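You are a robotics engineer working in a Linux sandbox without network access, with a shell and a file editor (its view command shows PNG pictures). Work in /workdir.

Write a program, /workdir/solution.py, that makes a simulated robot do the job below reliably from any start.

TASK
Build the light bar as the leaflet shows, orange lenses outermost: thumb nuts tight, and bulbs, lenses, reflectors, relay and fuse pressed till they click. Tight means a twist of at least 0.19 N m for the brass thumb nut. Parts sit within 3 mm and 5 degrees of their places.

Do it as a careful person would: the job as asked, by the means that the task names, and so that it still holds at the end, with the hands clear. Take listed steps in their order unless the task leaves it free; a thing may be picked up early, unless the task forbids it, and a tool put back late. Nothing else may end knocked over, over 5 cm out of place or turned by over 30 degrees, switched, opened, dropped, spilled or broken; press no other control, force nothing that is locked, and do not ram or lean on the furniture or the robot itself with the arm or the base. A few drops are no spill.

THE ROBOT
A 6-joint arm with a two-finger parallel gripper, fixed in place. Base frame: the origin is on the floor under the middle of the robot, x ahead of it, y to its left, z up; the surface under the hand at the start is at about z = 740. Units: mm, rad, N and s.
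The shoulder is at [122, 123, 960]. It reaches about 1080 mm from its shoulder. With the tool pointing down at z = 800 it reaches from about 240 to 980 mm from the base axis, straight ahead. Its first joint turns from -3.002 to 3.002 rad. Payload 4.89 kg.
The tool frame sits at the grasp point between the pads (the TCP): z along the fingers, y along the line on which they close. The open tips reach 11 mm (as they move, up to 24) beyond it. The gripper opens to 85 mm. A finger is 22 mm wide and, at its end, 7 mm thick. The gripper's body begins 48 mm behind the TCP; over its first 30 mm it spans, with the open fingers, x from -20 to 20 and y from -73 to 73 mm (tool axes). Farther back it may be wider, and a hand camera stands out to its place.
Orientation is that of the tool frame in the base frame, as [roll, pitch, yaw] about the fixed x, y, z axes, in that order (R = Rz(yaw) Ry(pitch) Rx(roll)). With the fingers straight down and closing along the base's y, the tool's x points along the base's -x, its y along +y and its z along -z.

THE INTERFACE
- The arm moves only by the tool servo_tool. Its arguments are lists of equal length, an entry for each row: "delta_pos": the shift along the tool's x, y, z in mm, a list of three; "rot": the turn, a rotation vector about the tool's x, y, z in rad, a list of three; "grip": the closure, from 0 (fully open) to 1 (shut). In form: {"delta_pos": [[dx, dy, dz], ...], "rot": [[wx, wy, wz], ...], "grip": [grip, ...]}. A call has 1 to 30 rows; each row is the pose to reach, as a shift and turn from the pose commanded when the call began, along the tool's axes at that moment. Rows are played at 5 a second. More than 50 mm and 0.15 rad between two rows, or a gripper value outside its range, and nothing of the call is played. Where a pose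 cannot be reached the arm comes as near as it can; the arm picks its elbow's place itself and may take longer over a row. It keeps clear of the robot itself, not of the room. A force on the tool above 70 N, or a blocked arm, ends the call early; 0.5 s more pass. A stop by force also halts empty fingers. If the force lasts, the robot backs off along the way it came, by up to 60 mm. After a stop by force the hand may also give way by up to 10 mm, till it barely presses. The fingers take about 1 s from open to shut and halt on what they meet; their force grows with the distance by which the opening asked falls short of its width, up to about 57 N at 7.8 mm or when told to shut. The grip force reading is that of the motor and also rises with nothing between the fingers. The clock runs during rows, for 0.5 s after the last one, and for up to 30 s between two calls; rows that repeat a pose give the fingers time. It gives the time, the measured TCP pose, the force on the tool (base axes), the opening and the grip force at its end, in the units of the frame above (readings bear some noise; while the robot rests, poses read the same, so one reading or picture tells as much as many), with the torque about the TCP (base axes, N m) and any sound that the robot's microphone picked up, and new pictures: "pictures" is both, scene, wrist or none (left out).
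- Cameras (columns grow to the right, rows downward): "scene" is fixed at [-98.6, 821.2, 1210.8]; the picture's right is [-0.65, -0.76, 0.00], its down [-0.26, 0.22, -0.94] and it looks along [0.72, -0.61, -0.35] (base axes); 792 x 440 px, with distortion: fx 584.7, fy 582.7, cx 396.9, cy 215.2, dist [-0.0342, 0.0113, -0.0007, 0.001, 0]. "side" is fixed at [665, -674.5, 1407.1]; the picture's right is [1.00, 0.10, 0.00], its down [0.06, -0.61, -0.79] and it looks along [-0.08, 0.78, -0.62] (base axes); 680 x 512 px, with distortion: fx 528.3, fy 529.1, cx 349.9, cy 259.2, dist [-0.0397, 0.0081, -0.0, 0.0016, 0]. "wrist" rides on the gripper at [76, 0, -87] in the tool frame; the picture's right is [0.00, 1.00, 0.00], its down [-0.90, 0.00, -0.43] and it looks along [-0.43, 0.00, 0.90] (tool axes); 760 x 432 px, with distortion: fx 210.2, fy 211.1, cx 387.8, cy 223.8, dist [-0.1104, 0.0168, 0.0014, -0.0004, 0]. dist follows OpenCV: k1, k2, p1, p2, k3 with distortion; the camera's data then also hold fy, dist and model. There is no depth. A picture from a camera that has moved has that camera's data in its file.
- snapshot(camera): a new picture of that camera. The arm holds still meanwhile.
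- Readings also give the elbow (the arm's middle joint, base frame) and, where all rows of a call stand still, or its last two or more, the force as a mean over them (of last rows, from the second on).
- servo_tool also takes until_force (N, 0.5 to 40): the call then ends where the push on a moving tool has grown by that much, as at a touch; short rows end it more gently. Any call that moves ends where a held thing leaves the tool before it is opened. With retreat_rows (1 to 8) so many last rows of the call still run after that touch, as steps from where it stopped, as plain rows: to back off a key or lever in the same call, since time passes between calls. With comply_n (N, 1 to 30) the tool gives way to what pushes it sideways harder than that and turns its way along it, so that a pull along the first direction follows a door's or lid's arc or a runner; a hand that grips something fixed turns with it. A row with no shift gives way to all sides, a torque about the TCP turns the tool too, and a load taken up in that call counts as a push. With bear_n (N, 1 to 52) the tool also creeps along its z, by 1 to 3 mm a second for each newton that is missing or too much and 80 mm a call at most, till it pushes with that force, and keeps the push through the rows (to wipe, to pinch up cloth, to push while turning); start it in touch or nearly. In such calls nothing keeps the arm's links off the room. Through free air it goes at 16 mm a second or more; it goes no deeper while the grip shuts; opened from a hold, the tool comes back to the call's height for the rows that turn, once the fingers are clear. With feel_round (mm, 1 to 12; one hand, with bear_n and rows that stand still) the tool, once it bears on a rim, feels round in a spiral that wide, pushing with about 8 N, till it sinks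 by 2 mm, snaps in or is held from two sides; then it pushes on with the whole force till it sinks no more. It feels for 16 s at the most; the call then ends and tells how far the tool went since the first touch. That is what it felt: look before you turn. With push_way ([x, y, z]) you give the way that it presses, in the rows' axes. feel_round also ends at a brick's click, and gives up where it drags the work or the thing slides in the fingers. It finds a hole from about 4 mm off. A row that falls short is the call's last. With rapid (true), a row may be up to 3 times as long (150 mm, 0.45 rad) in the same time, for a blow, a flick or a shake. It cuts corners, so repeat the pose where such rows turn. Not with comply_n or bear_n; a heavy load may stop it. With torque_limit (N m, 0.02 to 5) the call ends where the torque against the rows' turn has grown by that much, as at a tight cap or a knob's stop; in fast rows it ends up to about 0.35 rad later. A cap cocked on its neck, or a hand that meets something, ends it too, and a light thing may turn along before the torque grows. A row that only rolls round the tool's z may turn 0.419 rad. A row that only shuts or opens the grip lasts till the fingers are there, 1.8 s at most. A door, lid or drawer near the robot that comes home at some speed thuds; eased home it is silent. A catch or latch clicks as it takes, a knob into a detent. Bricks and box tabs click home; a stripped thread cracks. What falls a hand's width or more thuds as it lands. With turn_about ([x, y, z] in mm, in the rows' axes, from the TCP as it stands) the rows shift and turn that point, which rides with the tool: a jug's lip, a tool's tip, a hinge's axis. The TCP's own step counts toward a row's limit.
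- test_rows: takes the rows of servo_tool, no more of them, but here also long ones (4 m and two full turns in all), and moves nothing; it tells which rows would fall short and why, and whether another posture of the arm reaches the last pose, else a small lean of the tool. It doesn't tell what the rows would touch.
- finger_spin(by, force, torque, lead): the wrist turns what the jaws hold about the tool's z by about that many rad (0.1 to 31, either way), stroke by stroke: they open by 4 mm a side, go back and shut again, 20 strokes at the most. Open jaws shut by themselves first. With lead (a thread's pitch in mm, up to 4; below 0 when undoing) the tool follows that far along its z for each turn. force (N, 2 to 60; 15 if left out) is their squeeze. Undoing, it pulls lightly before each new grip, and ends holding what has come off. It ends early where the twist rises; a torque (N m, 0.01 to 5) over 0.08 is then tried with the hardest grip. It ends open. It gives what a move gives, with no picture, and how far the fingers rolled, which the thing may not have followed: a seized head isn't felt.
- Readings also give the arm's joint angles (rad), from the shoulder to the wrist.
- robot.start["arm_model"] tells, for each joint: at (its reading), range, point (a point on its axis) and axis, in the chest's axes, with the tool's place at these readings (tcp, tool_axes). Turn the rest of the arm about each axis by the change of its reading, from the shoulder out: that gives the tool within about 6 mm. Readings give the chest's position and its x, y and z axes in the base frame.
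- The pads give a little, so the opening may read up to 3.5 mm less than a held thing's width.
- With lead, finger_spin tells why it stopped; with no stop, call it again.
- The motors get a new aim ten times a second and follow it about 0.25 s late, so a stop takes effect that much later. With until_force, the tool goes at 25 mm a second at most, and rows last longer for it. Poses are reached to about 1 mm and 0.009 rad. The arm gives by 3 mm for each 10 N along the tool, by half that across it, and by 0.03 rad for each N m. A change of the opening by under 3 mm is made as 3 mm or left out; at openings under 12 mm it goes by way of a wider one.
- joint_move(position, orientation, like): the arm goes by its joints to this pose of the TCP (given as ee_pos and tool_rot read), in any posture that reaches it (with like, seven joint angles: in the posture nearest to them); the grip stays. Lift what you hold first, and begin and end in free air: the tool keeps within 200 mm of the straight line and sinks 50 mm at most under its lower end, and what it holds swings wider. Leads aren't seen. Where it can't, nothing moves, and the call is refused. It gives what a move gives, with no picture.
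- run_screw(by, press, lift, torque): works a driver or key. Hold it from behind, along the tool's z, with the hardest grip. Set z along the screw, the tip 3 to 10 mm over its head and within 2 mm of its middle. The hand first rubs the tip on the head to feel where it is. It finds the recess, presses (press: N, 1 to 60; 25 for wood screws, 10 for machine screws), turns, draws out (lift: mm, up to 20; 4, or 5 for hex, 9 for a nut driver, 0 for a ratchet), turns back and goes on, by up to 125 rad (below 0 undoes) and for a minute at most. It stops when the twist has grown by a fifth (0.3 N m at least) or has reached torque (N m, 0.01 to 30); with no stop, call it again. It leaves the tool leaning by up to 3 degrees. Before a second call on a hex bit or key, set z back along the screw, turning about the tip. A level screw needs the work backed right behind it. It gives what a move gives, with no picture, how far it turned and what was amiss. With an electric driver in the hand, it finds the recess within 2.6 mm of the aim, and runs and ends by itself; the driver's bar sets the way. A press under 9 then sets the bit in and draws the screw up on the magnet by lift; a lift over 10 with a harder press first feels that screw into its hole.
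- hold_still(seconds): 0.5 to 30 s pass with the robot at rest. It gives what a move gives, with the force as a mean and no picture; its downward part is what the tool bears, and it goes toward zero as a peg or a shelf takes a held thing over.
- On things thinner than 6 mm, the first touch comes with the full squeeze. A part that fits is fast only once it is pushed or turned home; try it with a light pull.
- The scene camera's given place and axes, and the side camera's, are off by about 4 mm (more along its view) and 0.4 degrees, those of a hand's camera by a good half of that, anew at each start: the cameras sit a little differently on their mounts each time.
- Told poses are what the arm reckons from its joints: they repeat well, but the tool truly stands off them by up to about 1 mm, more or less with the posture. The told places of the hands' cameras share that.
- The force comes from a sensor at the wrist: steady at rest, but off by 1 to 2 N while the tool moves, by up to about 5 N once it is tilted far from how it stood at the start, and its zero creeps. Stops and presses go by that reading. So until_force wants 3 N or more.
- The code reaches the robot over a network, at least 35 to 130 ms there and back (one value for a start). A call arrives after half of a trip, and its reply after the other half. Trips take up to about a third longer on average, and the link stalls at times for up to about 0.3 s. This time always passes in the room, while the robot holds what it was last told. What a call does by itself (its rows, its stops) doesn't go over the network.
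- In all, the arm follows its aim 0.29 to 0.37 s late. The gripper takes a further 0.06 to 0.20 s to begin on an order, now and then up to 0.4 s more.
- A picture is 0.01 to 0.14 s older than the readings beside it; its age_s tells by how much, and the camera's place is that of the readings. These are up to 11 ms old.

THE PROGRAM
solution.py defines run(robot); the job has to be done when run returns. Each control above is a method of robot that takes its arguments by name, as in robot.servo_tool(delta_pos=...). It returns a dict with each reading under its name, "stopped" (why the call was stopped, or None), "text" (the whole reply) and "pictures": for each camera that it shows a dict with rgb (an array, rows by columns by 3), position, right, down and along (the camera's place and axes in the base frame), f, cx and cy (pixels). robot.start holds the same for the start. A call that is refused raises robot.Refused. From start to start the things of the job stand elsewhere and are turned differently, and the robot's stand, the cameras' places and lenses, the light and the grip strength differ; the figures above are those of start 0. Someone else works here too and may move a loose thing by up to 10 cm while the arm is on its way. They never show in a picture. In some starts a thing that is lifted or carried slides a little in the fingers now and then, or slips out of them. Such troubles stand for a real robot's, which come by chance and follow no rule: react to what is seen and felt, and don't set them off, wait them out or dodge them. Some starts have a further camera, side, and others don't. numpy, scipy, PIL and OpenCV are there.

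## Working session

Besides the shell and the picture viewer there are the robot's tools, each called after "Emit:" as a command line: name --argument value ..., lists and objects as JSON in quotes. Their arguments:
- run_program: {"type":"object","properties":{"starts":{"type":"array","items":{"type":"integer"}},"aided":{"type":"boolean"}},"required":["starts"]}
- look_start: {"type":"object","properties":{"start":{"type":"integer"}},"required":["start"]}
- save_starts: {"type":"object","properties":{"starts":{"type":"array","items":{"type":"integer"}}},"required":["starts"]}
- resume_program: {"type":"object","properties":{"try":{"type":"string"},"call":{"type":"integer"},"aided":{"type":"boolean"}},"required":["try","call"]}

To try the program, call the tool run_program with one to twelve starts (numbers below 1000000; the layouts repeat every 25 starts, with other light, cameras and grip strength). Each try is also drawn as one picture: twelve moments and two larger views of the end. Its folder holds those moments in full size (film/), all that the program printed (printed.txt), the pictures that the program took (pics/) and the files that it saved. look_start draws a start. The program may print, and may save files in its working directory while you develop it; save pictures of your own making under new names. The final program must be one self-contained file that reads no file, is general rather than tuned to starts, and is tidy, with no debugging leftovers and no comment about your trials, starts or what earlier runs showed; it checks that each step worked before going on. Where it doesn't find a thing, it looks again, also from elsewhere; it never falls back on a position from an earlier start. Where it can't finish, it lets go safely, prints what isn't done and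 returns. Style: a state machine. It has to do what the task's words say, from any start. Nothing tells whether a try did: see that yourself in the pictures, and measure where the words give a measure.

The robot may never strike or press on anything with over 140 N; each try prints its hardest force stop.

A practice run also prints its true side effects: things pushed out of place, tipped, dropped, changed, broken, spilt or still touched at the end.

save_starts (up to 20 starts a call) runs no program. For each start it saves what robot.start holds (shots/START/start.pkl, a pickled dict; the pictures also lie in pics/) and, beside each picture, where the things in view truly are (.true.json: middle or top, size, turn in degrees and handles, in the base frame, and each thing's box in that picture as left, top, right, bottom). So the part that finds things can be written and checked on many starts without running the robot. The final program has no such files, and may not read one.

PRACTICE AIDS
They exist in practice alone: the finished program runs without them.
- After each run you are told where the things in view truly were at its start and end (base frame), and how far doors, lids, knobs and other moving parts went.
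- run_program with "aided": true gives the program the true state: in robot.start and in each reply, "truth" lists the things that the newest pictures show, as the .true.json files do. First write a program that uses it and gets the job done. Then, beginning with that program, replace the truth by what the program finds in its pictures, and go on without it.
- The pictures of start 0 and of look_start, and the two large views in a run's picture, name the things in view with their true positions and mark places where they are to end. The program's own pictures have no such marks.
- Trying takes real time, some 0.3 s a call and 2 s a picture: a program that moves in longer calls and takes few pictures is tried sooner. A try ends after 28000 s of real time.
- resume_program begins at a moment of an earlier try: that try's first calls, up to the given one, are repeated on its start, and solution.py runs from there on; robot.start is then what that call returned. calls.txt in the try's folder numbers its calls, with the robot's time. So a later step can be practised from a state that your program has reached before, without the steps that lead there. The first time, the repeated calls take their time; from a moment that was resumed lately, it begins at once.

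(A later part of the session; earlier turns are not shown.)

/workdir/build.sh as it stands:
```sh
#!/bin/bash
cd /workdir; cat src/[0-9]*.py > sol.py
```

View /workdir/v/o.png

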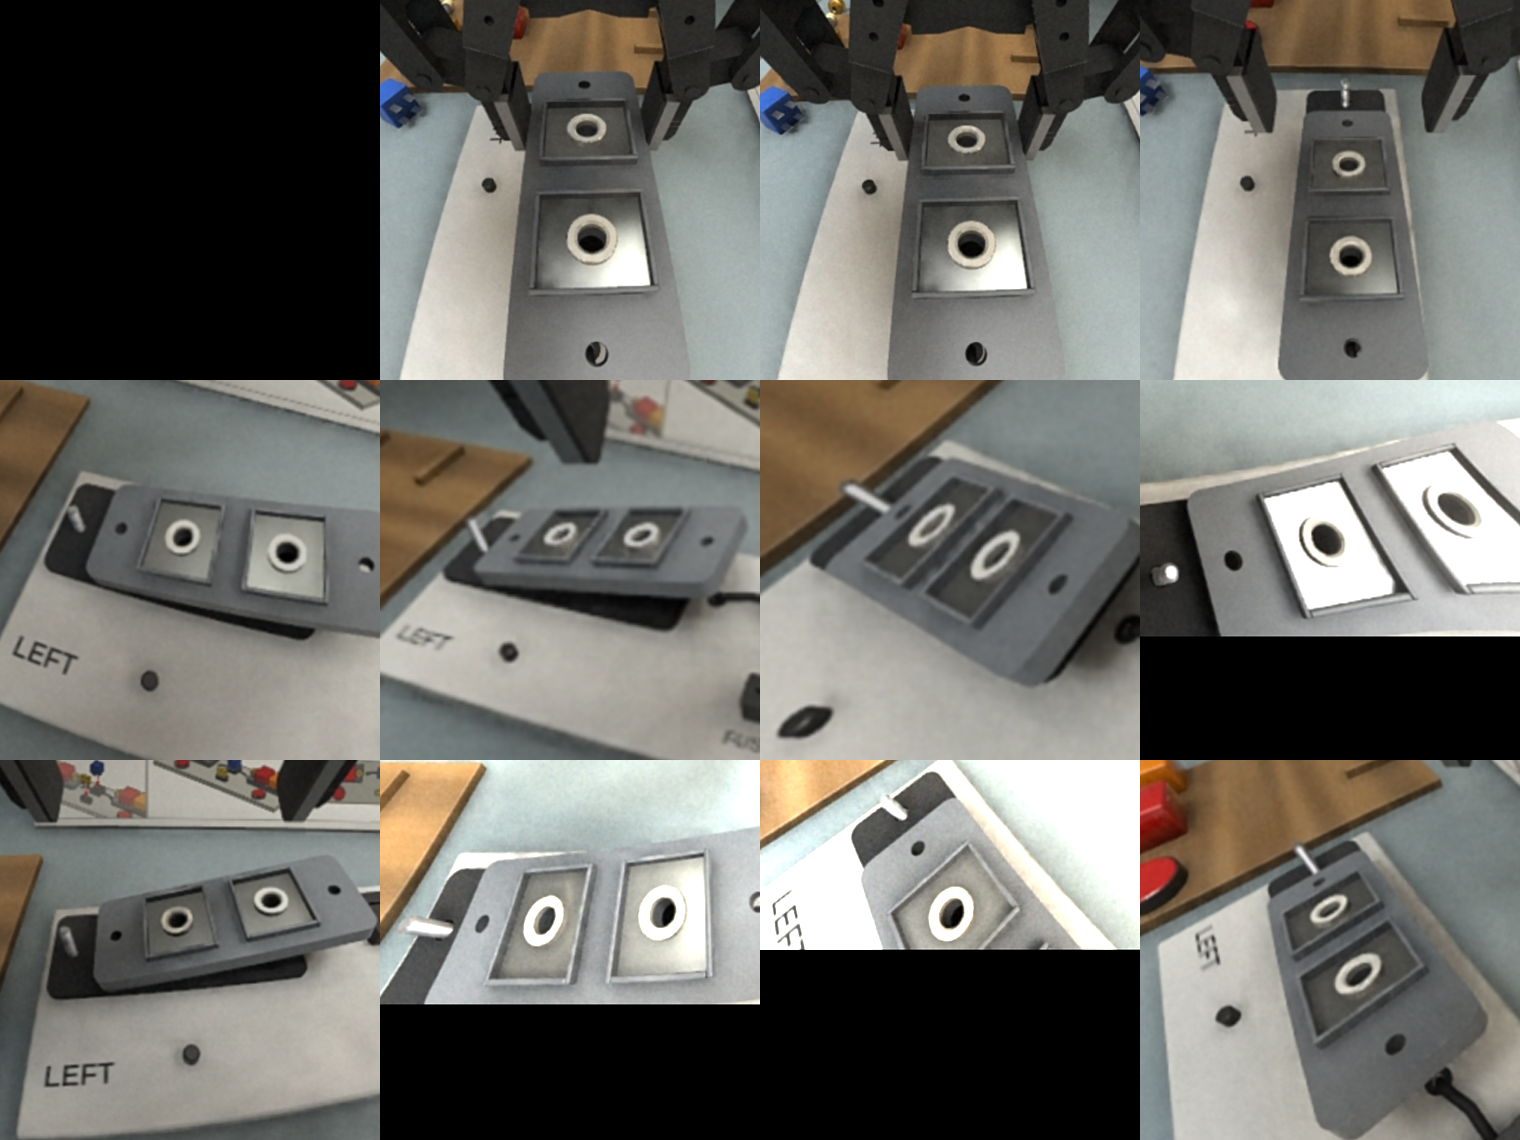

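```bash
cd /workdir && cat runs/047_start189/pics/087_wrist.json; echo; sed -n 50,100p runs/047_start189/calls.txt | tr '\n' ';' | sed 's/ s servo_tool//g'; echo; cat mk.py; cat src/50_find.py
```

```text
{"position": [810.6, 273.7, 882.2], "right": [-0.9995, -0.0324, 0.0045], "down": [-0.0243, 0.8308, 0.556], "along": [-0.0218, 0.5556, -0.8312], "f": 210.2, "cx": 387.8, "cy": 223.8, "fy": 211.1, "dist": [-0.1104, 0.0168, 0.0014, -0.0004, 0], "model": "radial", "age_s": 0.107}
50 151.0;51 153.0;52 154.3;53 157.9;54 159.1;55 160.2;56 163.8;57 165.0;58 166.6;59 171.1;60 172.6;61 174.0;62 177.2;63 180.9;64 182.9;65 184.1;66 187.6;67 189.2;68 190.6;69 191.7;70 195.5;71 196.6;72 198.6;73 199.4;74 200.2;75 201.3;76 202.7;77 205.8;78 207.6;79 209.4;80 213.4;81 215.0;82 216.6;83 221.2;84 222.8;85 224.0;86 232.3;87 233.7;88 235.1;89 236.8;90 252.2;91 255.9;92 257.9;93 259.2;94 265.8;95 267.3;96 268.6;97 270.6;98 272.6;99 273.5;100 274.3;
# mk.py [only=0,2,..] [resume=RUN:CALL]  -> solution.py with dev harness
import glob,sys,os,pickle,base64
os.system('./build.sh'); a=dict(x.split('=') for x in sys.argv[1:]); res=None
if 'resume' in a:
    r,c=a['resume'].split(':'); res=base64.b64encode(pickle.load(open(glob.glob(f'runs/{r}*/rec.pkl')[0],'rb'))['saves'][int(c)])
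only=[int(i) for i in a['only'].split(',')] if 'only' in a else None
open('solution.py','w').write(open('sol.py').read()+open('harness.py').read()+f'_ONLY={only}\n_RESUME={res}\n'+(open(a['extra']).read() if 'extra' in a else ''))
os.system('python lint.py')
# ---------------------------------------------------------------- finding small coloured things

class Search:
    """What is needed to tell a small part by its colour and to guess how it lies. `ups` are the
    directions of its frame that point up where it lies flat."""

    def __init__(self, model, paint, ups):
        self.model, self.bit = model, BITS[paint]
        own = model.skin[model.paints == self.bit]
        self.heart, self.size = Z * np.percentile(own[:, 2], [25, 75]).mean(), np.ptp(own, axis=0)
        painted = np.flatnonzero(model.paints != BITS["any"])
        self.chosen = np.random.default_rng(0).permutation(painted)[:130]
        self.patch = model.patch * len(painted) / len(self.chosen)
        self.rests = [np.array([turn(Z, yaw * DEG) @ swing(up, Z) @ shift(-self.heart)
                                for yaw in range(0, 360 if up[2] == 0 else 1 if model in ROUND else 180, 15)])
                      for up in ups]

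    def cover(self, poses, layers):
        """For each pose, the area in mm2 that would have the right colour less that which wouldn't."""
        turns = poses[:, :3, :3].transpose(0, 2, 1)
        points = self.model.skin[self.chosen] @ turns + poses[:, None, :3, 3]
        normals, paints, total = self.model.normals[self.chosen] @ turns, self.model.paints[self.chosen], 0
        for view, layer in layers.items():
            bits = view.lookup(points, layer)
            worth = np.select([bits & paints > 0, bits & BITS["any"] > 0, bits == BITS["taken"]], [1, 0.5, 0], -1)
            facing = np.maximum(normals @ unit(view.eye - points[0, 0]), 0)
            total = total + worth * facing @ np.where(paints == self.bit, 1, 0.5)
        return total * self.patch / len(layers)

    def shows_colour(self, thing, layers):
        seen = [(view, *skin_seen(thing, view)) for view in layers]
        bits = np.concatenate([view.lookup(points[paints == self.bit], layers[view]) for view, points, paints in seen])
        return np.count_nonzero(bits & self.bit) > 0.3 * len(bits)

    def climb(self, poses, layers, freedom, count):
        """Betters the poses' cover by random steps, and returns the best few that differ, with their cover."""
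        chance, covers = np.random.default_rng(1), self.cover(poses, layers)
        for kept, spread in ((8, 4), (8, 3), (6, 2), (4, 1.5), (3, 0.8)):
            poses = poses[np.argsort(-covers)[:kept * count]]
            poses, covers = evolve(poses, 40 * count // len(poses), chance, self.heart, spread * np.array(freedom),
                                   lambda tries: self.cover(tries, layers))
        distinct = []
        for k in np.argsort(-covers):
            if not any(alike(self.model, poses[k], pose, 25 * DEG) and abs(pose[2, 3] - poses[k, 2, 3]) < 4
                       for _, pose in distinct):
                distinct.append((covers[k], poses[k]))
        return distinct[:count]

    def flat_guesses(self, point, ray, layers):
        for rests in self.rests:
            heights = TABLE_Z + np.array([0, BOARD_TOP, BAR_TOP]) - apply(rests[0], self.model.corners)[:, 2].min()
            poses = np.vstack([shift(point + ray * (height - point[2]) / ray[2]) @ rests for height in heights])
            yield from self.climb(poses, layers, [1, 1, 0, 0, 0, 0.03], 2)

    def tumbled_guesses(self, point, ray, layers):
        turns = [frame(rotation) @ shift(-self.heart) for rotation in Rotation.random(100, 0).as_matrix()]
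        return self.climb(shift(point) @ np.vstack([turns, *self.rests]), layers, [1, 1, 1, 0.04, 0.04, 0.04], 4)

    def mixups(self, pose):
        """The poses that the coloured body could be mistaken for."""
        found = [pose]
        for swap in Rotation.create_group("O").as_matrix():
            other = pose @ about(self.heart, frame(swap))
            same_shape = np.all(np.abs(np.abs(swap @ self.size) - self.size) < 9)
            if same_shape and not any(alike(self.model, other, earlier, 0.1) for earlier in found):
                found.append(other)
        return found[1:]

    def tilts(self, pose):
        """The poses that colour alone hardly tells from this one: tilted or, for a nut, lying any way round."""
        found = [pose @ about(self.heart, turn(axis, tilt)) for axis in (X, Y, Z) for tilt in (-0.5, -0.25, 0.25, 0.5)]
        if self.model is NUT:
            found += [shift(apply(pose - rest, NUT.middle)) @ rest for rest in self.rests[-1]]
        return found


SEARCHES = {search.model: search for search in [
    Search(RED_LENS, "red", [Z, X, Y]), Search(REFLECTOR, "red", [Z]), Search(ORANGE_LENS, "orange", [Z, X, Y]),
    Search(RELAY, "blue", [-Z, X]), Search(NUT, "brass", [Z, -Z, X]), Search(FUSE, "yellow", [Z, X, Y]),
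    Search(BULB, "yellow", [Z, -Z, X])]}
BLOBS = [BITS["red"], BITS["orange"], BITS["blue"], BITS["brass"] | BITS["yellow"]]


def alike(model, pose, other, limit):
    """Whether two poses are turned the same way, given that each part looks the same after half a turn."""
    return angle_between(pose[:3, 2], other[:3, 2]) < limit and (
        model in ROUND or abs(pose[:3, 0] @ other[:3, 0]) > np.cos(limit))


def turn_along_print(relay, views, others):
    """The blades of a relay may be hidden, but they run the way of the white print on its top."""
    ends = np.array([(x, y, RELAY_TOP + 0.3) for x in (-9, -7, -5, 5, 7, 9) for y in (-2, 0, 2)])
    turned = relay.pose @ turn(Z, np.pi / 2)
    points, reds = np.vstack([apply(relay.pose, ends), apply(turned, ends)]), np.zeros(2)
    for view in views:
        if unit(view.eye - points[0]) @ relay.pose[:3, 2] > 0.35 and visible(points, view, others).all():
            reds += view.sample(view.project(points))[:, 0].reshape(2, -1).mean(1)
    if reds[1] > 1.1 * reds[0]:
        relay.pose = turned


def identify(point, ray, searches, layers, others, hint=None):
    """The part that best explains the colour seen along a ray through a point, if any does."""
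    views, results = list(layers), [(0, Thing(None, None), None)]
    others = [other for other in others if norm(other.middle - point) < other.model.radius + 50]

    def attempt(search, pose):
        thing = Thing(search.model, pose)
        worth = merit(thing, views, others, (5, 3, 2)) * max(search.cover(thing.pose[None], layers)[0], 0) ** 0.3
        if thing.model in (RED_LENS, ORANGE_LENS) and thing.pose[2, 2] < 0.5:
            worth *= 0.75
        if thing.cloud[:, 2].min() > TABLE_Z - 4 and search.shows_colour(thing, layers):
            results.append((worth, thing, search))
            results.sort(key=lambda result: -result[0])

    if hint is not None:
        attempt(searches[0], hint)
    for guess in (Search.flat_guesses, Search.tumbled_guesses, Search.flat_guesses):
        guesses = [(cover, search, pose) for search in searches for cover, pose in guess(search, point, ray, layers)]
        most = max(cover for cover, _, _ in guesses)
        for cover, search, pose in guesses:
            if cover > max(0.5 * most, 25):
                attempt(search, pose)
        _, thing, search = results[0]
        for pose in search.mixups(thing.pose) if thing.likeness > 0.3 else ():
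            attempt(search, pose)
        _, thing, search = results[0]
        sure = 1.5 * GOOD if thing.model is BULB else GOOD  # a bulb matches well even end for end
        if thing.likeness > sure or most < 25 or (search is None and guess is Search.tumbled_guesses):
            break
        if search:
            point, ray = apply(thing.pose, search.heart), Z
    for vary in (Search.tilts, Search.mixups) if 0.25 < thing.likeness < GOOD else ():
        _, thing, search = results[0]
        for pose in vary(search, thing.pose):
            attempt(search, pose)
    thing = results[0][1]
    if thing.model is RELAY:
        turn_along_print(thing, views, others)
    return thing if thing.likeness > FAIR else None


def blot(layers, thing):
    """Marks what a known thing hides, or shows of its own colour, as taken."""
    for view, layer in layers.items():
        mask = np.zeros(layer.shape, np.uint8)
        if thing.model in SEARCHES:
            groups = [thing.model.corners]
        else:
            brass = thing.model.skin[thing.model.paints == BITS["brass"]]
            groups = [point + 3 * np.vstack([X, Y, -X, -Y]) for point in brass]
        for group in groups:
            if apply(inverse(view.camera) @ thing.pose, group[0])[2] > 10:
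                cv2.fillConvexPoly(mask, cv2.convexHull(np.int32(view.project(apply(thing.pose, group)) + 0.5)), 1)
        layer[cv2.dilate(mask, np.ones((5, 5))) > 0] = BITS["taken"]


def open_layers(views, known):
    """The paints that each view shows, with the known things blotted out."""
    layers = {view: view.paints.copy() for view in views}
    for thing in known:
        blot(layers, thing)
    return layers


def blob_rays(view, layer, bits):
    """The rays through the middle of each patch of a colour, with its glare and holes filled in."""
    mask = layer & bits > 0
    mask = ndimage.binary_dilation(ndimage.binary_erosion(mask), iterations=8, mask=mask | (layer & BITS["any"] > 0))
    depth = cv2.distanceTransform(np.uint8(ndimage.binary_fill_holes(mask)), cv2.DIST_L2, 3)
    labels = ndimage.label(depth > 1.3)[0]
    for k, (rows, columns) in enumerate(ndimage.find_objects(labels), 1):
        inner = depth[rows, columns] * (labels[rows, columns] == k)
        yield view.ray(np.argwhere(inner > 0.9 * inner.max()).mean(0)[::-1] + (columns.start, rows.start))


def discover(views, known, searched):
    """Finds the small parts that the views show besides the known things, at points that `searched` admits."""
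    layers, found = open_layers(views, known), []
    for bits in BLOBS:
        searches, tried = [search for search in SEARCHES.values() if search.bit & bits], []
        for view in views:
            for ray in blob_rays(view, layers[view], bits):
                line = view.eye + np.outer((TABLE_Z + np.arange(4, 50, 2) - view.eye[2]) / min(ray[2], -0.1), ray)
                near = {other: layers[other] for other in nearest(views, line[6])} if searched(line[6]) else {}
                if view not in near or len(near) < 2:
                    continue
                paints = np.array([other.lookup(line, layer) for other, layer in near.items()])
                votes = np.mean(paints & (bits | BITS["any"]) > 0, axis=0)
                point = line[votes == votes.max()][:12].mean(0)
                if votes.max() < 0.5 or any(norm(point - place) < 6 for place in tried):
                    continue
                tried.append(point)
                thing = identify(point, ray, searches, near, known + found)
                if thing and all(norm(thing.middle - other.middle) > 12 for other in known + found):
                    found.append(thing)
                    blot(layers, thing)
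    return found


def recognise(thing, views, others):
    """The thing as new views show it at about its known place, or None if it isn't there.
    A poor match may turn out to be another part of like colour."""
    if thing.model in PLATES:
        return confirm_plate(thing.model, thing.pose, views, others)
    search, layers = SEARCHES[thing.model], open_layers(views, others)
    heart = apply(thing.pose, search.heart)
    seen = identify(heart, Z, [search], layers, others, thing.pose)
    if seen and seen.likeness < GOOD:
        bits = next(bits for bits in BLOBS if bits & search.bit)
        rivals = [other for other in SEARCHES.values() if other.bit & bits and other is not search]
        return identify(heart, Z, [search, *rivals], layers, others, seen.pose) if rivals else seen
    return seen


def find_in_hand(model, in_hand, skew, view):
    """A held part as the view shows it. The fingers leave it free only to slide and turn between them, unless they
    took it with a skew, some of which may be left. Of a round part, only a shift across the view can be told."""
    pads, expected = apply(view.tool, Z * (finger_tip(view.opening) - 6)), view.tool @ in_hand
    across, play = view.tool[:3, 1], 0.003 + abs(skew) / 2
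    side = unit(np.cross(across, pads - view.eye))
    sight = np.cross(side, across)
    deep, swivel = (0.1, 0.004) if model in ROUND else (0.5, 0.03)
    stiffness = leeway(0.5, 0.2 + 20 * abs(skew), deep, play, swivel, play, axes=np.column_stack([side, across, sight]))

    def fitted(change, reaches):
        thing = Thing(model, change @ expected)
        thing.likeness = likeness(thing, [view], (), stiffness, reaches)
        return thing

    changes = [about(pads, turn(Z, -share * skew)) for share in (0.3, 0.6, 1) if skew]
    if model in ROUND:
        changes += [shift(slide * side) for slide in np.arange(-10, 11, 2)]
    else:
        changes += [shift(slide * side + depth * sight) @ about(pads, turn(across, tilt / model.radius))
                    for slide, depth in ((0, 0), (4, 0), (-4, 0), (0, 5), (5, 6), (-5, 6), (0, -5))
                    for tilt in (0, -4, 4)]
    held = fitted(np.eye(4), (3, 2, 2))
    reaches = (3, 2) if model in ROUND else (6, 4, 2)
    slid = max((fitted(change, reaches) for change in changes), key=lambda thing: thing.likeness)
    slid = fitted(slid.pose @ inverse(expected), (3, 2, 2))
    return slid if slid.likeness > 1.15 * held.likeness + 0.05 else held
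```

```bash
cd /workdir && cat harness.py && python mk.py only=0,1,2,3 && cat src/45_sweep.py
```

```text
# ======== dev harness
import pickle, io, base64, time, traceback
np.set_printoptions(precision=2, suppress=True, linewidth=200)
_MODELS=[BAR,*BOARDS,LEAFLET,*KINDS,*KINDS.values()]
class _P(pickle.Pickler):
    def persistent_id(s,o):
        if isinstance(o,(Model,Kind)): return ('m',[o is m for m in _MODELS].index(True))
        if isinstance(o,type) and o in (Thing,Job,Bench,Mount,Move,Relief): return ('c',o.__name__)
class _U(pickle.Unpickler):
    def persistent_load(s,p): return _MODELS[p[1]] if p[0]=='m' else globals()[p[1]]
def _dumps(o):
    f=io.BytesIO(); _P(f).dump(o); return f.getvalue()
_LOG=[]
def _log(*a): _LOG.append(' '.join(str(x) for x in a))
def _name(m): return KINDS[m].name if m in KINDS else 'bar' if m is BAR else 'leaflet' if m is LEAFLET else 'board'
class _Spy:
    def __init__(s,robot): s.r=robot; s.start=robot.start; s.Refused=robot.Refused; s.calls=[]; s.npic=0
    def __getattr__(s,name):
        def f(**kw):
            r=getattr(s.r,name)(**kw); q=dict(r); q['pictures']={k:{a:b for a,b in p.items() if a!='rgb'} for k,p in r['pictures'].items()}
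            s.calls.append((name,kw,q))
            o={k:v for k,v in kw.items() if k not in('delta_pos','rot','grip','pictures','push_way')}
            extra=[l for l in r['text'].split('\n') if l.split(':')[0] not in ('time','ee_pos','tool_rot','wrist_force','moment','grip_width','grasp_force','joint angles','elbow','chest position','chest axes','mean force',"joints allow a turn about the tool's z of",'truth') and not l.startswith('stopped')]
            _log(f"   #{len(s.calls)} t{r['time']:.0f} {name[:5]}{len(kw.get('grip',[]))}{'P' if r['pictures'] else ''} {o or ''} {r['ee_pos']} F{r['wrist_force']} Mz{r['moment'][2]} w{r['grip_width']} g{r['grasp_force']}",(r['stopped'] or '')[:60],'|'.join(extra)[:120])
            return r
        return f
_lk=likeness
def likeness(thing,views,*a,**k):
    p=thing.pose; m=thing.middle; r=_lk(thing,views,*a,**k)
    if len(views)<3 and not _Q or len(a)>1 and len(views)==3 and thing.model in KINDS: _log(f'   like {_name(thing.model)} {r:.2f} d{thing.middle-m} r{rotvec(thing.pose@inverse(p))/DEG}')
    return r
_HELD=[]; _SPY=[]; _Q=[]; _fh=find_in_hand
def find_in_hand(model,in_hand,skew,view):
    _HELD.append((len(_SPY[0].calls),KINDS[model].name,in_hand,skew)); _Q.append(1); t=_fh(model,in_hand,skew,view); _Q.pop(); n=inverse(view.tool)@t.pose
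    _log(f'   held {t.likeness:.2f} d{apply(n,model.middle)-apply(in_hand,model.middle)} r{rotvec(n@inverse(in_hand))/DEG} at{t.middle}'); return t
def run(robot,save=True):
    spy=_Spy(robot); _SPY.append(spy); t0=time.time(); state=State.OVERVIEW; saves={}
    if _RESUME:
        bench,jobs,mount,start,surveys=_U(io.BytesIO(base64.b64decode(_RESUME))).load(); spy.start={**start,**robot.start,'arm_model':start['arm_model']}
    b=Builder(spy)
    if _RESUME:
        b.bench=b.planner.bench=bench; b.jobs=jobs; b.arm.mount=mount; b.surveys=surveys; state=State.CHOOSE; bench.felt=[]
        for j,n in zip(jobs,leaflet_jobs()): j.spot=n.spot if not _ONLY else j.spot
    elif _ONLY: b.jobs=[b.jobs[i] for i in _ONLY]
    def wrap_(st):
        f=getattr(b,st.name.lower(),None)
        def g():
            if st is State.CHOOSE: saves[len(spy.calls)]=_dumps((b.bench,b.jobs,b.arm.mount,{k:spy.start[k] for k in('arm_model','chest position')},b.surveys))
            else: _log(st.name,b.job or '',f'@{len(spy.calls)} real{time.time()-t0:.0f}')
            r=f()
            if st is State.SURVEY: _log('   ',[(_name(t.model)[:6],round(float(t.likeness),1)) for t in b.bench.loose],'cloth',len(b.bench.cloth.points))
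            if st is State.CALIBRATE: _log('   bar',b.bench.bar.pose[:3,3],'mount',b.arm.mount.pose[:3,3])
            if r is State.PICK:
                m=b.move; L=lambda p:int(angle_between(p[:3,2],-Z)/DEG*(1 if p[2,0]>-.02 else -1))
                _log(f'   part {b.part.middle} z{b.part.pose[:3,2]} {b.part.likeness:.2f} move {m.cost:.1f} final={m.final} skew {m.skew/DEG:.0f} lean {L(m.pose@m.grip)},{L(m.target@m.grip)} w{m.width:.1f} open{m.opening:.0f} tip{apply(m.grip,Z*finger_tip(m.width))}')
            if st is State.INSERT: _log('   seat',b.seat[:3,3])
            return r
        setattr(b,st.name.lower(),g)
    for st in State: wrap_(st)
    h=b.height
    def height(): v=h(); _log(f'   height {v:.1f}'); return v
    b.height=height
    global print
    import builtins
    def print(*a): _log('!!',*a); builtins.print(len(spy.calls),*a)
    try: b.run(state)
    except BaseException: _log(traceback.format_exc()); builtins.print(traceback.format_exc()[-600:])
    builtins.print(f'done {sum(j.done for j in b.jobs)}/{len(b.jobs)} calls {len(spy.calls)} real {time.time()-t0:.0f}')
    if save:
        open('log.txt','w').write('\n'.join(_LOG)+'\n'); pickle.dump(dict(start={k:v for k,v in spy.start.items() if k!='pictures'},calls=spy.calls,saves=saves,held=_HELD,resume=_RESUME,only=_ONLY),open('rec.pkl','wb'))
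    return b
unknown attrs set()
unused [] [] long lines 0
# ---------------------------------------------------------------- finding large flat things

def edge_layers(rgb, painted):
    """A picture's edges, as the cosine and sine of twice their normal's angle, and where it has a paint."""
    dx, dy = (cv2.Sobel(np.log(rgb + 20), -1, *order) for order in ((0, 1), (1, 0)))
    xx, xy, yy = dot(dx, dx), dot(dx, dy), dot(dy, dy)
    return np.float32(np.stack([(xx - yy) / (xx + yy + 0.2), 2 * xy / (xx + yy + 0.2), painted], axis=-1))


def plan_view(views, points, paint, known):
    """The edge layers of a level grid of points. Nearer views count more; known things are left out."""
    total, weights = np.zeros(points.shape), np.full(points.shape[:2], 1e-3)
    for view in views:
        shown = ndimage.binary_erosion(view.shows(points), iterations=2, border_value=1)
        layers = edge_layers(view.sample(view.project(points)), view.lookup(points, view.paints) & paint > 0)
        weight = shown * (300 / norm(points - view.eye)) ** 6
        total += layers * weight[..., None]
        weights += weight
    for thing in known:
        total[thing.spans(points, 4)] = 0
    return cv2.GaussianBlur(np.float32(total / weights[..., None]), (0, 0), 0.7)


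def stencil(model, stance, level, cell, paint):
    """What plan_view would show of the model's edges at that level and of its paint, about the origin."""
    half = int(norm(apply(stance, model.corners)[:, :2]).max() / cell) + 2
    points, ways = apply(stance, model.points), model.ways @ stance[:3, :3].T
    shown = (np.abs(points[:, 2] - level) < 2) & (np.abs(ways[:, 2]) < 0.01)
    angles, shares = 2 * heading(ways[shown].T), model.lengths[shown] / model.lengths[shown].sum()
    skin = apply(stance, model.skin[(model.paints == paint) & (model.normals @ stance[2, :3] > 0.3)])
    layers = np.zeros((2 * half + 1, 2 * half + 1, 3), np.float32)
    for k, (places, values) in enumerate([(points[shown], -np.cos(angles) * shares),
                                          (points[shown], -np.sin(angles) * shares), (skin, 0.3 / len(skin))]):
        np.add.at(layers[..., k], tuple(np.round(places[:, :2] / cell).astype(int).T + half), values)
    return layers


def sweep(model, stance, level, views, zone, known, cell, count):
    """The likeliest poses of a model anywhere within a zone's points and turned any way about the upright.
    `stance` lifts it to its height, and `level` is the height of the edges to go by."""
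    paint = np.bincount(model.paints).argmax()
    low, high = zone[:, :2].min(0) - model.radius, zone[:, :2].max(0) + model.radius
    grid = np.mgrid[low[0]:high[0]:cell, low[1]:high[1]:cell].transpose(1, 2, 0)
    plan = plan_view(views, np.insert(grid, 2, level, axis=-1), paint, known)
    best, yaws = np.zeros(grid.shape[:2]), np.zeros(grid.shape[:2])
    for yaw in np.arange(0, 2 * np.pi, 2.5 * cell / model.radius):
        shape = stencil(model, turn(Z, yaw) @ stance, level, cell, paint)
        score = np.pad(cv2.matchTemplate(plan, shape, cv2.TM_CCORR), len(shape) // 2)
        yaws[score > best] = yaw
        best = np.maximum(best, score)
    peaks = np.argwhere((best == ndimage.maximum_filter(best, 9)) & (best > 0.25))
    peaks = sorted(map(tuple, peaks), key=lambda peak: -best[peak])[:count]
    return [shift(*grid[peak], 0) @ turn(Z, yaws[peak]) @ stance for peak in peaks]


def locate(model, stance, level, views, zone, known):
    """The best match for a thing that stands on the table, either way round; None where nothing looks like it."""
    found = []
    for pose, yaw in itertools.product(sweep(model, stance, level, views, zone, known, 5, 3), (0, np.pi)):
        thing = Thing(model, about(pose[:3, 3], turn(Z, yaw)) @ pose)
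        near = sorted(views, key=lambda view: norm(view.eye - pose[:3, 3]))[:6]
        thing.likeness = likeness(thing, near, (), SLIDING, (7, 5, 3, 2))
        found.append(thing)
    return max(found, key=lambda thing: thing.likeness, default=None)


def thickness(plate):
    return plate.solids[0].profile[-1, 0]


def rummage(model, point, views, known):
    """The likeliest poses of a plate that lies anyhow near a point, found by random steps toward blurred edges."""
    chance, paint = np.random.default_rng(0), np.bincount(model.paints).argmax()
    on_top = model.points[:, 2] == thickness(model)
    rim = np.flatnonzero(on_top & (model.solids[0].within(model.points, 0) < 0.5))[::5]
    inner = np.array([(x, y, thickness(model)) for x in (-66, -52, 0, 52, 66) for y in (-18, 18)])
    samples = np.vstack([model.points[rim], model.points[rim] + model.ways[rim], inner])
    sharp = {view: edge_layers(view.rgb, view.paints & paint > 0) for view in views}
    for (view, layers), thing in itertools.product(sharp.items(), known):
        for pixel in view.project(apply(thing.pose, thing.model.points[Tracing(thing, view, ()).index])):
            cv2.circle(layers, np.int32(pixel + 0.5), 3, (0, 0, 0), -1)

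    def scores(poses, blurred):
        points, total = samples @ poses[:, :3, :3].transpose(0, 2, 1) + poses[:, None, :3, 3], 0
        for view, layers in blurred.items():
            pixels, ahead, painted = np.split(view.project(points), [len(rim), 2 * len(rim)], axis=1)
            edges, angles = view.sample(pixels, layers), 2 * heading((ahead - pixels).T).T
            total += (edges[..., 0] * np.cos(angles) - edges[..., 1] * np.sin(angles)).clip(0, 1).mean(1)
            total += 0.3 * view.sample(painted, layers)[..., 2].mean(1)
        return total * (points[..., 2].min(1) > TABLE_Z)

    poses = np.array([shift(*point[:2] + chance.uniform(-70, 70, 2), TABLE_Z + chance.uniform(0, 35))
                      @ turn(chance.normal(0, 0.15, 3)) @ turn(Z, chance.uniform(0, np.pi)) for _ in range(6000)])
    merits = None
    for blur, kept in ((12, 300), (10, 200), (8, 120), (6, 80), (5, 50), (4, 30), (3, 20), (2, 12), (1.5, 8)):
        blurred = {view: cv2.GaussianBlur(layers, (0, 0), blur) * np.float32([0.6 * blur, 0.6 * blur, 1])
                   for view, layers in sharp.items()}
        merits = scores(poses, blurred) if merits is None else merits
        spreads = 0.5 * blur * np.array([1, 1, 0.7, 0.016, 0.016, 0.02])
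        poses, merits = evolve(poses[np.argsort(-merits)[:kept]], 4000 // kept, chance, model.middle, spreads,
                               lambda tries: scores(tries, blurred))
    return poses[np.argsort(-merits)[:3]]


def confirm_plate(model, pose, views, others):
    """The plate as the views show it near a pose; None if they don't, or show the other kind of plate."""
    merits = {}
    for rival in PLATES:
        plate = Thing(rival, pose @ shift(Z * (thickness(model) - thickness(rival))))
        merits[plate] = merit(plate, views, others, (7, 5, 3, 2))
    plate = max(merits, key=merits.get)
    return plate if plate.model is model and plate.likeness > FAIR + 0.1 else None
```

Emit:
run_program --starts '[189,177]' --aided true

```text
start 189: the program ran to its end; ended at 241 s after 84 calls; force stops 0; side effects: none; picture: runs/048_start189/film.png
truly, at the start (base frame, mm): white light bar middle [788.0, 222.0, 760.0], turned -87.0 degrees; black gasket middle [875.0, 565.0, 759.0], turned -90.0 degrees; grey lamp back middle [790.0, 565.0, 757.0], turned -90.0 degrees; black gasket middle [875.0, -135.0, 759.0], turned -90.0 degrees; grey lamp back middle [790.0, -135.0, 757.0], turned -90.0 degrees; brass thumb nut middle [600.0, 688.0, 752.0], turned 179.0 degrees; led bulb middle [618.0, 618.0, 756.0], turned -170.0 degrees; brass thumb nut middle [645.0, 559.0, 758.0], turned 43.0 degrees; led bulb middle [789.0, 679.0, 747.0], turned 97.0 degrees; orange lens middle [709.0, 638.0, 763.0], turned -90.0 degrees; red lens middle [709.0, 565.0, 763.0], turned -90.0 degrees; round reflector middle [709.0, 492.0, 754.0], turned -90.0 degrees; blue relay middle [641.0, 434.0, 754.0], turned -116.0 degrees; brass thumb nut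 middle [650.0, -82.0, 758.0], turned -163.0 degrees; led bulb middle [569.0, -130.0, 747.0], turned -161.0 degrees; brass thumb nut middle [591.0, 1.0, 749.0], turned 90.0 degrees
truly, at the end (base frame, mm): white light bar middle [788.0, 222.0, 760.0], turned -87.0 degrees; black gasket middle [808.0, 363.0, 756.0], turned -87.0 degrees; grey lamp back middle [808.0, 363.0, 766.0], turned -87.0 degrees; black gasket middle [820.0, 84.0, 756.0], turned -88.0 degrees; grey lamp back middle [821.0, 84.0, 766.0], turned -88.0 degrees; brass thumb nut middle [600.0, 688.0, 752.0], turned 179.0 degrees; led bulb middle [618.0, 618.0, 756.0], turned -170.0 degrees; brass thumb nut middle [645.0, 559.0, 758.0], turned 43.0 degrees; led bulb middle [789.0, 679.0, 747.0], turned 97.0 degrees; orange lens middle [709.0, 638.0, 763.0], turned -90.0 degrees; red lens middle [709.0, 565.0, 763.0], turned -90.0 degrees; round reflector middle [709.0, 492.0, 754.0], turned -90.0 degrees; blue relay middle [641.0, 434.0, 754.0], turned -116.0 degrees; brass thumb nut middle [650.0, -82.0, 758.0], turned -163.0 degrees; led bulb middle [569.0, -130.0, 747.0], turned -161.0 degrees; brass thumb nut middle [591.0, 1.0, 749.0], turned 90.0 degrees
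84 The light bar is built.
done 4/4 calls 84 real 264

start 177: the program ran to its end; ended at 567 s after 247 calls; force stops 0; side effects: none; picture: runs/048_start177/film.png
truly, at the start (base frame, mm): white light bar middle [664.0, 277.0, 760.0], turned -88.0 degrees; black gasket middle [775.0, 615.0, 759.0], turned -90.0 degrees; grey lamp back middle [690.0, 615.0, 756.0], turned -90.0 degrees; black gasket middle [775.0, -85.0, 759.0], turned -90.0 degrees; grey lamp back middle [690.0, -85.0, 757.0], turned -90.0 degrees; brass thumb nut middle [519.0, 698.0, 758.0], turned 162.0 degrees; led bulb middle [525.0, 651.0, 756.0], turned 118.0 degrees; brass thumb nut middle [535.0, 609.0, 758.0], turned 1.0 degrees; led bulb middle [557.0, 708.0, 756.0], turned 108.0 degrees; orange lens middle [609.0, 688.0, 763.0], turned -90.0 degrees; red lens middle [609.0, 615.0, 763.0], turned -90.0 degrees; round reflector middle [609.0, 542.0, 754.0], turned -90.0 degrees; blue relay middle [456.0, 513.0, 754.0], turned -165.0 degrees; brass thumb nut middle [471.0, -165.0, 750.0], turned 179.0 degrees; led bulb middle [556.0, -152.0, 756.0], turned -6.0 degrees; brass thumb nut middle [447.0, -86.0, 749.0], turned 25.0 degrees
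truly, at the end (base frame, mm): white light bar middle [664.0, 277.0, 760.0], turned -88.0 degrees; black gasket middle [684.0, 418.0, 756.0], turned -88.0 degrees; grey lamp back middle [684.0, 418.0, 765.0], turned -88.0 degrees; black gasket middle [695.0, 138.0, 756.0], turned -88.0 degrees; grey lamp back middle [685.0, 418.0, 780.0], turned 92.0 degrees; brass thumb nut middle [519.0, 698.0, 758.0], turned 162.0 degrees; led bulb middle [525.0, 651.0, 756.0], turned 118.0 degrees; brass thumb nut middle [535.0, 609.0, 758.0], turned 1.0 degrees; led bulb middle [557.0, 708.0, 756.0], turned 108.0 degrees; orange lens middle [609.0, 688.0, 763.0], turned -90.0 degrees; red lens middle [609.0, 615.0, 763.0], turned -90.0 degrees; round reflector middle [609.0, 542.0, 754.0], turned -90.0 degrees; blue relay middle [456.0, 513.0, 754.0], turned -165.0 degrees; brass thumb nut middle [471.0, -165.0, 750.0], turned 179.0 degrees; led bulb middle [556.0, -152.0, 756.0], turned -6.0 degrees; brass thumb nut middle [447.0, -86.0, 749.0], turned 25.0 degrees
74 left lamp back: the part isn't fast yet
99 left lamp back: the part isn't fast yet
113 left lamp back: the part isn't fast yet
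128 left lamp back: the part isn't fast yet
142 left lamp back: the part isn't fast yet
157 left lamp back: the part isn't fast yet
172 left lamp back: the part isn't fast yet
187 left lamp back: the part isn't fast yet
201 left lamp back: the part isn't fast yet
215 left lamp back: the part isn't fast yet
229 left lamp back: the part isn't fast yet
243 left lamp back: the part isn't fast yet
247 Not done: left lamp back, right lamp back
done 2/4 calls 247 real 693
```

```bash
cd /workdir && cp v/sol_046.py solution.py; awk '/INSPECT left lamp back/{f=1} f' runs/048_start177/log.txt | cut -c1-210 | head -95
```

```text
INSPECT left lamp back @59 real166
   #60 t164 servo19P  [693.8, 739.2, 848.0] F[1.1, 0.4, -0.4] Mz0.03 w85.2 g0.0  
   #61 t166 servo5P  [685.3, 611.2, 847.4] F[0.8, 0.6, -0.5] Mz0.01 w85.2 g0.1  
   #62 t168 servo5P  [813.5, 614.4, 847.5] F[0.2, 0.5, -0.7] Mz0.01 w85.2 g0.0  
   part [689.81 614.87 755.44] z[ 0. -0.  1.] 0.99 move 1.9 final=True skew 0 lean 0,0 w56.0 open72 tip[0.  0.  0.8]
PICK left lamp back @62 real172
   #63 t171 servo8P  [689.8, 615.4, 835.8] F[0.4, 0.0, -0.4] Mz0.0 w72.3 g0.1  
   like lamp back 0.86 d[-0.04  0.1  -0.13] r[-0.02  0.    0.03]
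   #64 t174 servo15 {'until_force': 5.0} [689.8, 615.2, 768.5] F[0.0, -0.5, -0.4] Mz0.01 w72.3 g0.1  
   #65 t177 servo1  [689.8, 615.2, 769.0] F[0.1, -0.4, -0.3] Mz0.0 w56.1 g57.3  
ALIGN left lamp back @65 real180
   #66 t178 servo3 {'until_force': 40} [689.7, 615.0, 783.0] F[0.5, 0.1, -1.2] Mz-0.01 w56.1 g56.8  
   #67 t182 servo14P  [683.8, 418.0, 814.0] F[-0.1, 0.2, -0.6] Mz0.0 w56.1 g57.2  
   held 0.82 d[ 0.25 -0.09  3.83] r[-0.36 -0.25  0.07] at[683.85 417.41 796.98]
   like bar 1.40 d[ 0.29 -0.1   0.01] r[0.   0.   0.12]
   #68 t183 servo2P {'until_force': 5.0} [684.0, 418.1, 809.0] F[0.0, 0.2, -0.6] Mz0.01 w56.1 g58.0  
   held 0.77 d[ 0.02 -0.02 -0.05] r[-0.1   0.01  0.02] at[684.09 417.5  792.03]
   like bar 1.35 d[ 0.04 -0.19  0.03] r[0.   0.   0.03]
   #69 t185 servo1  [683.7, 418.1, 806.5] F[0.3, -0.3, -0.3] Mz-0.01 w56.1 g56.5  
INSERT left lamp back @69 real190
   height 24.8
   #70 t186 servo13 {'until_force': 4} [683.7, 417.8, 798.6] F[0.5, -0.2, -0.1] Mz0.01 w10.8 g1.3 stopped in row 4: the held thing left the tool; the commande 
   height 16.9
   seat [683.82 417.27 757.41]
PRESS left lamp back @70 real191
   height 16.9
   #71 t188 servo7 {'bear_n': 8} [683.9, 417.9, 796.5] F[-2.1, -1.1, 8.7] Mz0.02 w0.0 g49.5  
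   height 14.8
CHECK left lamp back @71 real201
   #72 t189 servo1  [683.9, 418.0, 796.5] F[-0.4, -0.5, 2.6] Mz0.01 w0.0 g50.1  
   #73 t191 servo1  [683.7, 418.0, 795.9] F[0.3, 0.1, 0.0] Mz-0.01 w65.1 g0.1  
   #74 t192 servo3P  [683.9, 418.1, 835.2] F[0.2, 0.1, -0.1] Mz-0.01 w65.1 g0.0  
!! left lamp back: the part isn't fast yet
RECOVER left lamp back @74 real211
FIND_BAR left lamp back @74 real211
   #75 t195 servo12P  [685.6, 425.3, 918.0] F[0.6, 0.2, -0.7] Mz0.0 w85.2 g0.1  
   #76 t197 servo6P  [613.6, 254.2, 918.3] F[0.5, 0.4, -0.3] Mz0.01 w85.2 g0.0  
   #77 t199 servo6P  [790.5, 195.6, 918.8] F[0.5, 0.7, 0.1] Mz-0.01 w85.2 g0.1  
INSPECT left lamp back @77 real218
   #78 t203 servo10P  [764.6, 511.7, 870.8] F[0.8, 0.6, -0.5] Mz-0.02 w85.2 g0.0  
   #79 t205 servo5P  [678.9, 416.5, 871.6] F[0.9, 0.5, -0.1] Mz-0.02 w85.2 g0.1  
   #80 t206 servo4P  [780.1, 338.9, 871.7] F[0.4, 0.4, 0.0] Mz-0.01 w85.2 g0.1  
INSPECT left lamp back @80 real226
   #81 t210 servo8P  [763.9, 449.4, 866.9] F[0.3, -0.3, -0.1] Mz0.04 w85.2 g0.0  
   #82 t212 servo4P  [776.4, 322.7, 866.7] F[0.5, 0.5, -0.1] Mz0.01 w85.2 g0.2  
   #83 t213 servo3P  [846.2, 325.8, 906.9] F[0.7, 0.4, -0.3] Mz0.03 w85.2 g0.0  
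INSPECT left lamp back @83 real233
   #84 t218 servo10P  [789.5, -11.0, 847.2] F[0.9, 0.3, -0.2] Mz-0.03 w85.2 g0.1  
   #85 t219 servo4P  [684.9, -84.6, 847.8] F[0.8, 1.0, -0.1] Mz-0.07 w85.2 g0.1  
   #86 t221 servo5P  [766.5, -183.4, 904.0] F[0.4, 0.5, -0.3] Mz-0.03 w85.2 g0.0  
   part [689.93 -85.17 755.41] z[-0. -0.  1.] 1.10 move 1.8 final=True skew 0 lean 0,0 w56.0 open72 tip[0.  0.  0.8]
PICK left lamp back @86 real247
   #87 t232 servo12P  [690.6, -85.1, 835.6] F[0.2, -0.2, -0.3] Mz0.0 w72.3 g0.0  
   like lamp back 1.22 d[-0.26 -0.05  0.06] r[-0.04 -0.    0.04]
   #88 t236 servo15 {'until_force': 5.0} [689.9, -84.3, 769.0] F[0.4, -0.1, -0.1] Mz-0.01 w72.3 g0.2  
   #89 t238 servo1  [689.8, -84.2, 769.1] F[0.6, -0.3, 0.3] Mz-0.02 w56.1 g57.0  
ALIGN left lamp back @89 real257
   #90 t239 servo3 {'until_force': 40} [689.8, -85.0, 783.1] F[-0.6, -0.2, -1.1] Mz-0.01 w56.1 g56.7  
   #91 t246 servo30P  [683.5, 416.9, 815.1] F[0.3, 0.1, -0.8] Mz0.0 w56.1 g57.3  
   held 0.74 d[ 0.86 -0.03 -0.65] r[-0.04 -0.05  0.02] at[683.46 416.99 802.22]
   like bar 1.32 d[0.03 0.03 0.03] r[0.   0.   0.08]
   #92 t248 servo3P {'until_force': 5.0} [683.9, 417.2, 804.7] F[-0.2, -0.2, -0.3] Mz0.0 w56.1 g57.0  
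   held 0.75 d[ 0.11 -0.03 -0.14] r[-0.03  0.05 -0.  ] at[683.99 417.1  791.96]
   like bar 1.33 d[ 0.27 -0.01  0.03] r[0.   0.   0.01]
   #93 t249 servo1  [683.9, 417.2, 802.5] F[0.4, 0.1, -0.7] Mz0.01 w56.1 g57.2  
INSERT left lamp back @93 real268
   height 25.0
   #94 t252 servo14 {'until_force': 4} [684.1, 417.2, 793.0] F[0.4, -0.4, 0.5] Mz0.0 w56.1 g56.9 stopped in row 8: the force on the tool changed by as much a 
   height 15.5
   seat [683.81 417.28 757.42]
PRESS left lamp back @94 real271
   height 15.5
   #95 t254 servo7 {'bear_n': 8} [684.2, 417.2, 793.0] F[0.4, 0.7, 7.6] Mz0.01 w56.1 g57.5  
   height 15.5
CHECK left lamp back @95 real278
   #96 t255 servo1  [683.7, 416.8, 793.0] F[0.0, 0.1, 2.4] Mz-0.01 w56.1 g57.5  
   #97 t256 servo1  [683.6, 416.8, 793.0] F[0.4, 0.0, 0.3] Mz0.0 w56.1 g57.7  
   #98 t257 servo1  [683.6, 416.8, 793.0] F[0.3, 0.1, 0.0] Mz0.0 w64.8 g0.1  
   #99 t258 servo4P  [683.4, 416.9, 835.5] F[0.6, -0.4, -0.4] Mz0.0 w64.8 g0.2  
!! left lamp back: the part isn't fast yet
RECOVER left lamp back @99 real288
FIND_BAR left lamp back @99 real288
   #100 t262 servo12P  [685.5, 424.7, 918.7] F[0.8, 0.2, -0.8] Mz0.0 w84.9 g0.0  
   #101 t264 servo6P  [612.9, 254.0, 918.3] F[1.5, 0.5, -0.2] Mz0.02 w84.9 g0.2  
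   #102 t266 servo6P  [790.6, 195.6, 918.2] F[0.5, 0.3, -0.2] Mz0.0 w84.9 g0.0  
INSPECT left lamp back @102 real294
   #103 t270 servo10P  [764.4, 511.3, 872.2] F[0.8, 0.0, -0.4] Mz0.01 w84.9 g0.1  
   #104 t271 servo5P  [678.9, 417.0, 872.0] F[0.9, 0.6, -0.2] Mz-0.02 w84.9 g0.1  
   #105 t273 servo4P  [780.5, 338.9, 871.6] F[0.8, 0.6, -0.3] Mz-0.03 w84.9 g0.0  
   part [683.65 417.06 779.66] z[0.01 0.   1.  ] 1.10 move 1.8 final=True skew 0 lean 0,0 w56.0 open72 tip[0.  0.  0.8]
PICK left lamp back @105 real299
   #106 t277 servo14P  [684.4, 417.2, 835.7] F[0.3, -0.5, -0.3] Mz0.01 w72.0 g0.0  
   like lamp back 1.00 d[-0.13 -0.09  0.03] r[ 0.01  0.   -0.04]
   #107 t280 servo10 {'until_force': 5.0} [683.7, 416.8, 792.8] F[0.7, -0.5, -0.1] Mz0.01 w72.0 g0.0  
   #108 t282 servo1  [683.7, 416.9, 793.0] F[0.6, -0.5, -0.1] Mz0.0 w56.1 g57.4  
```

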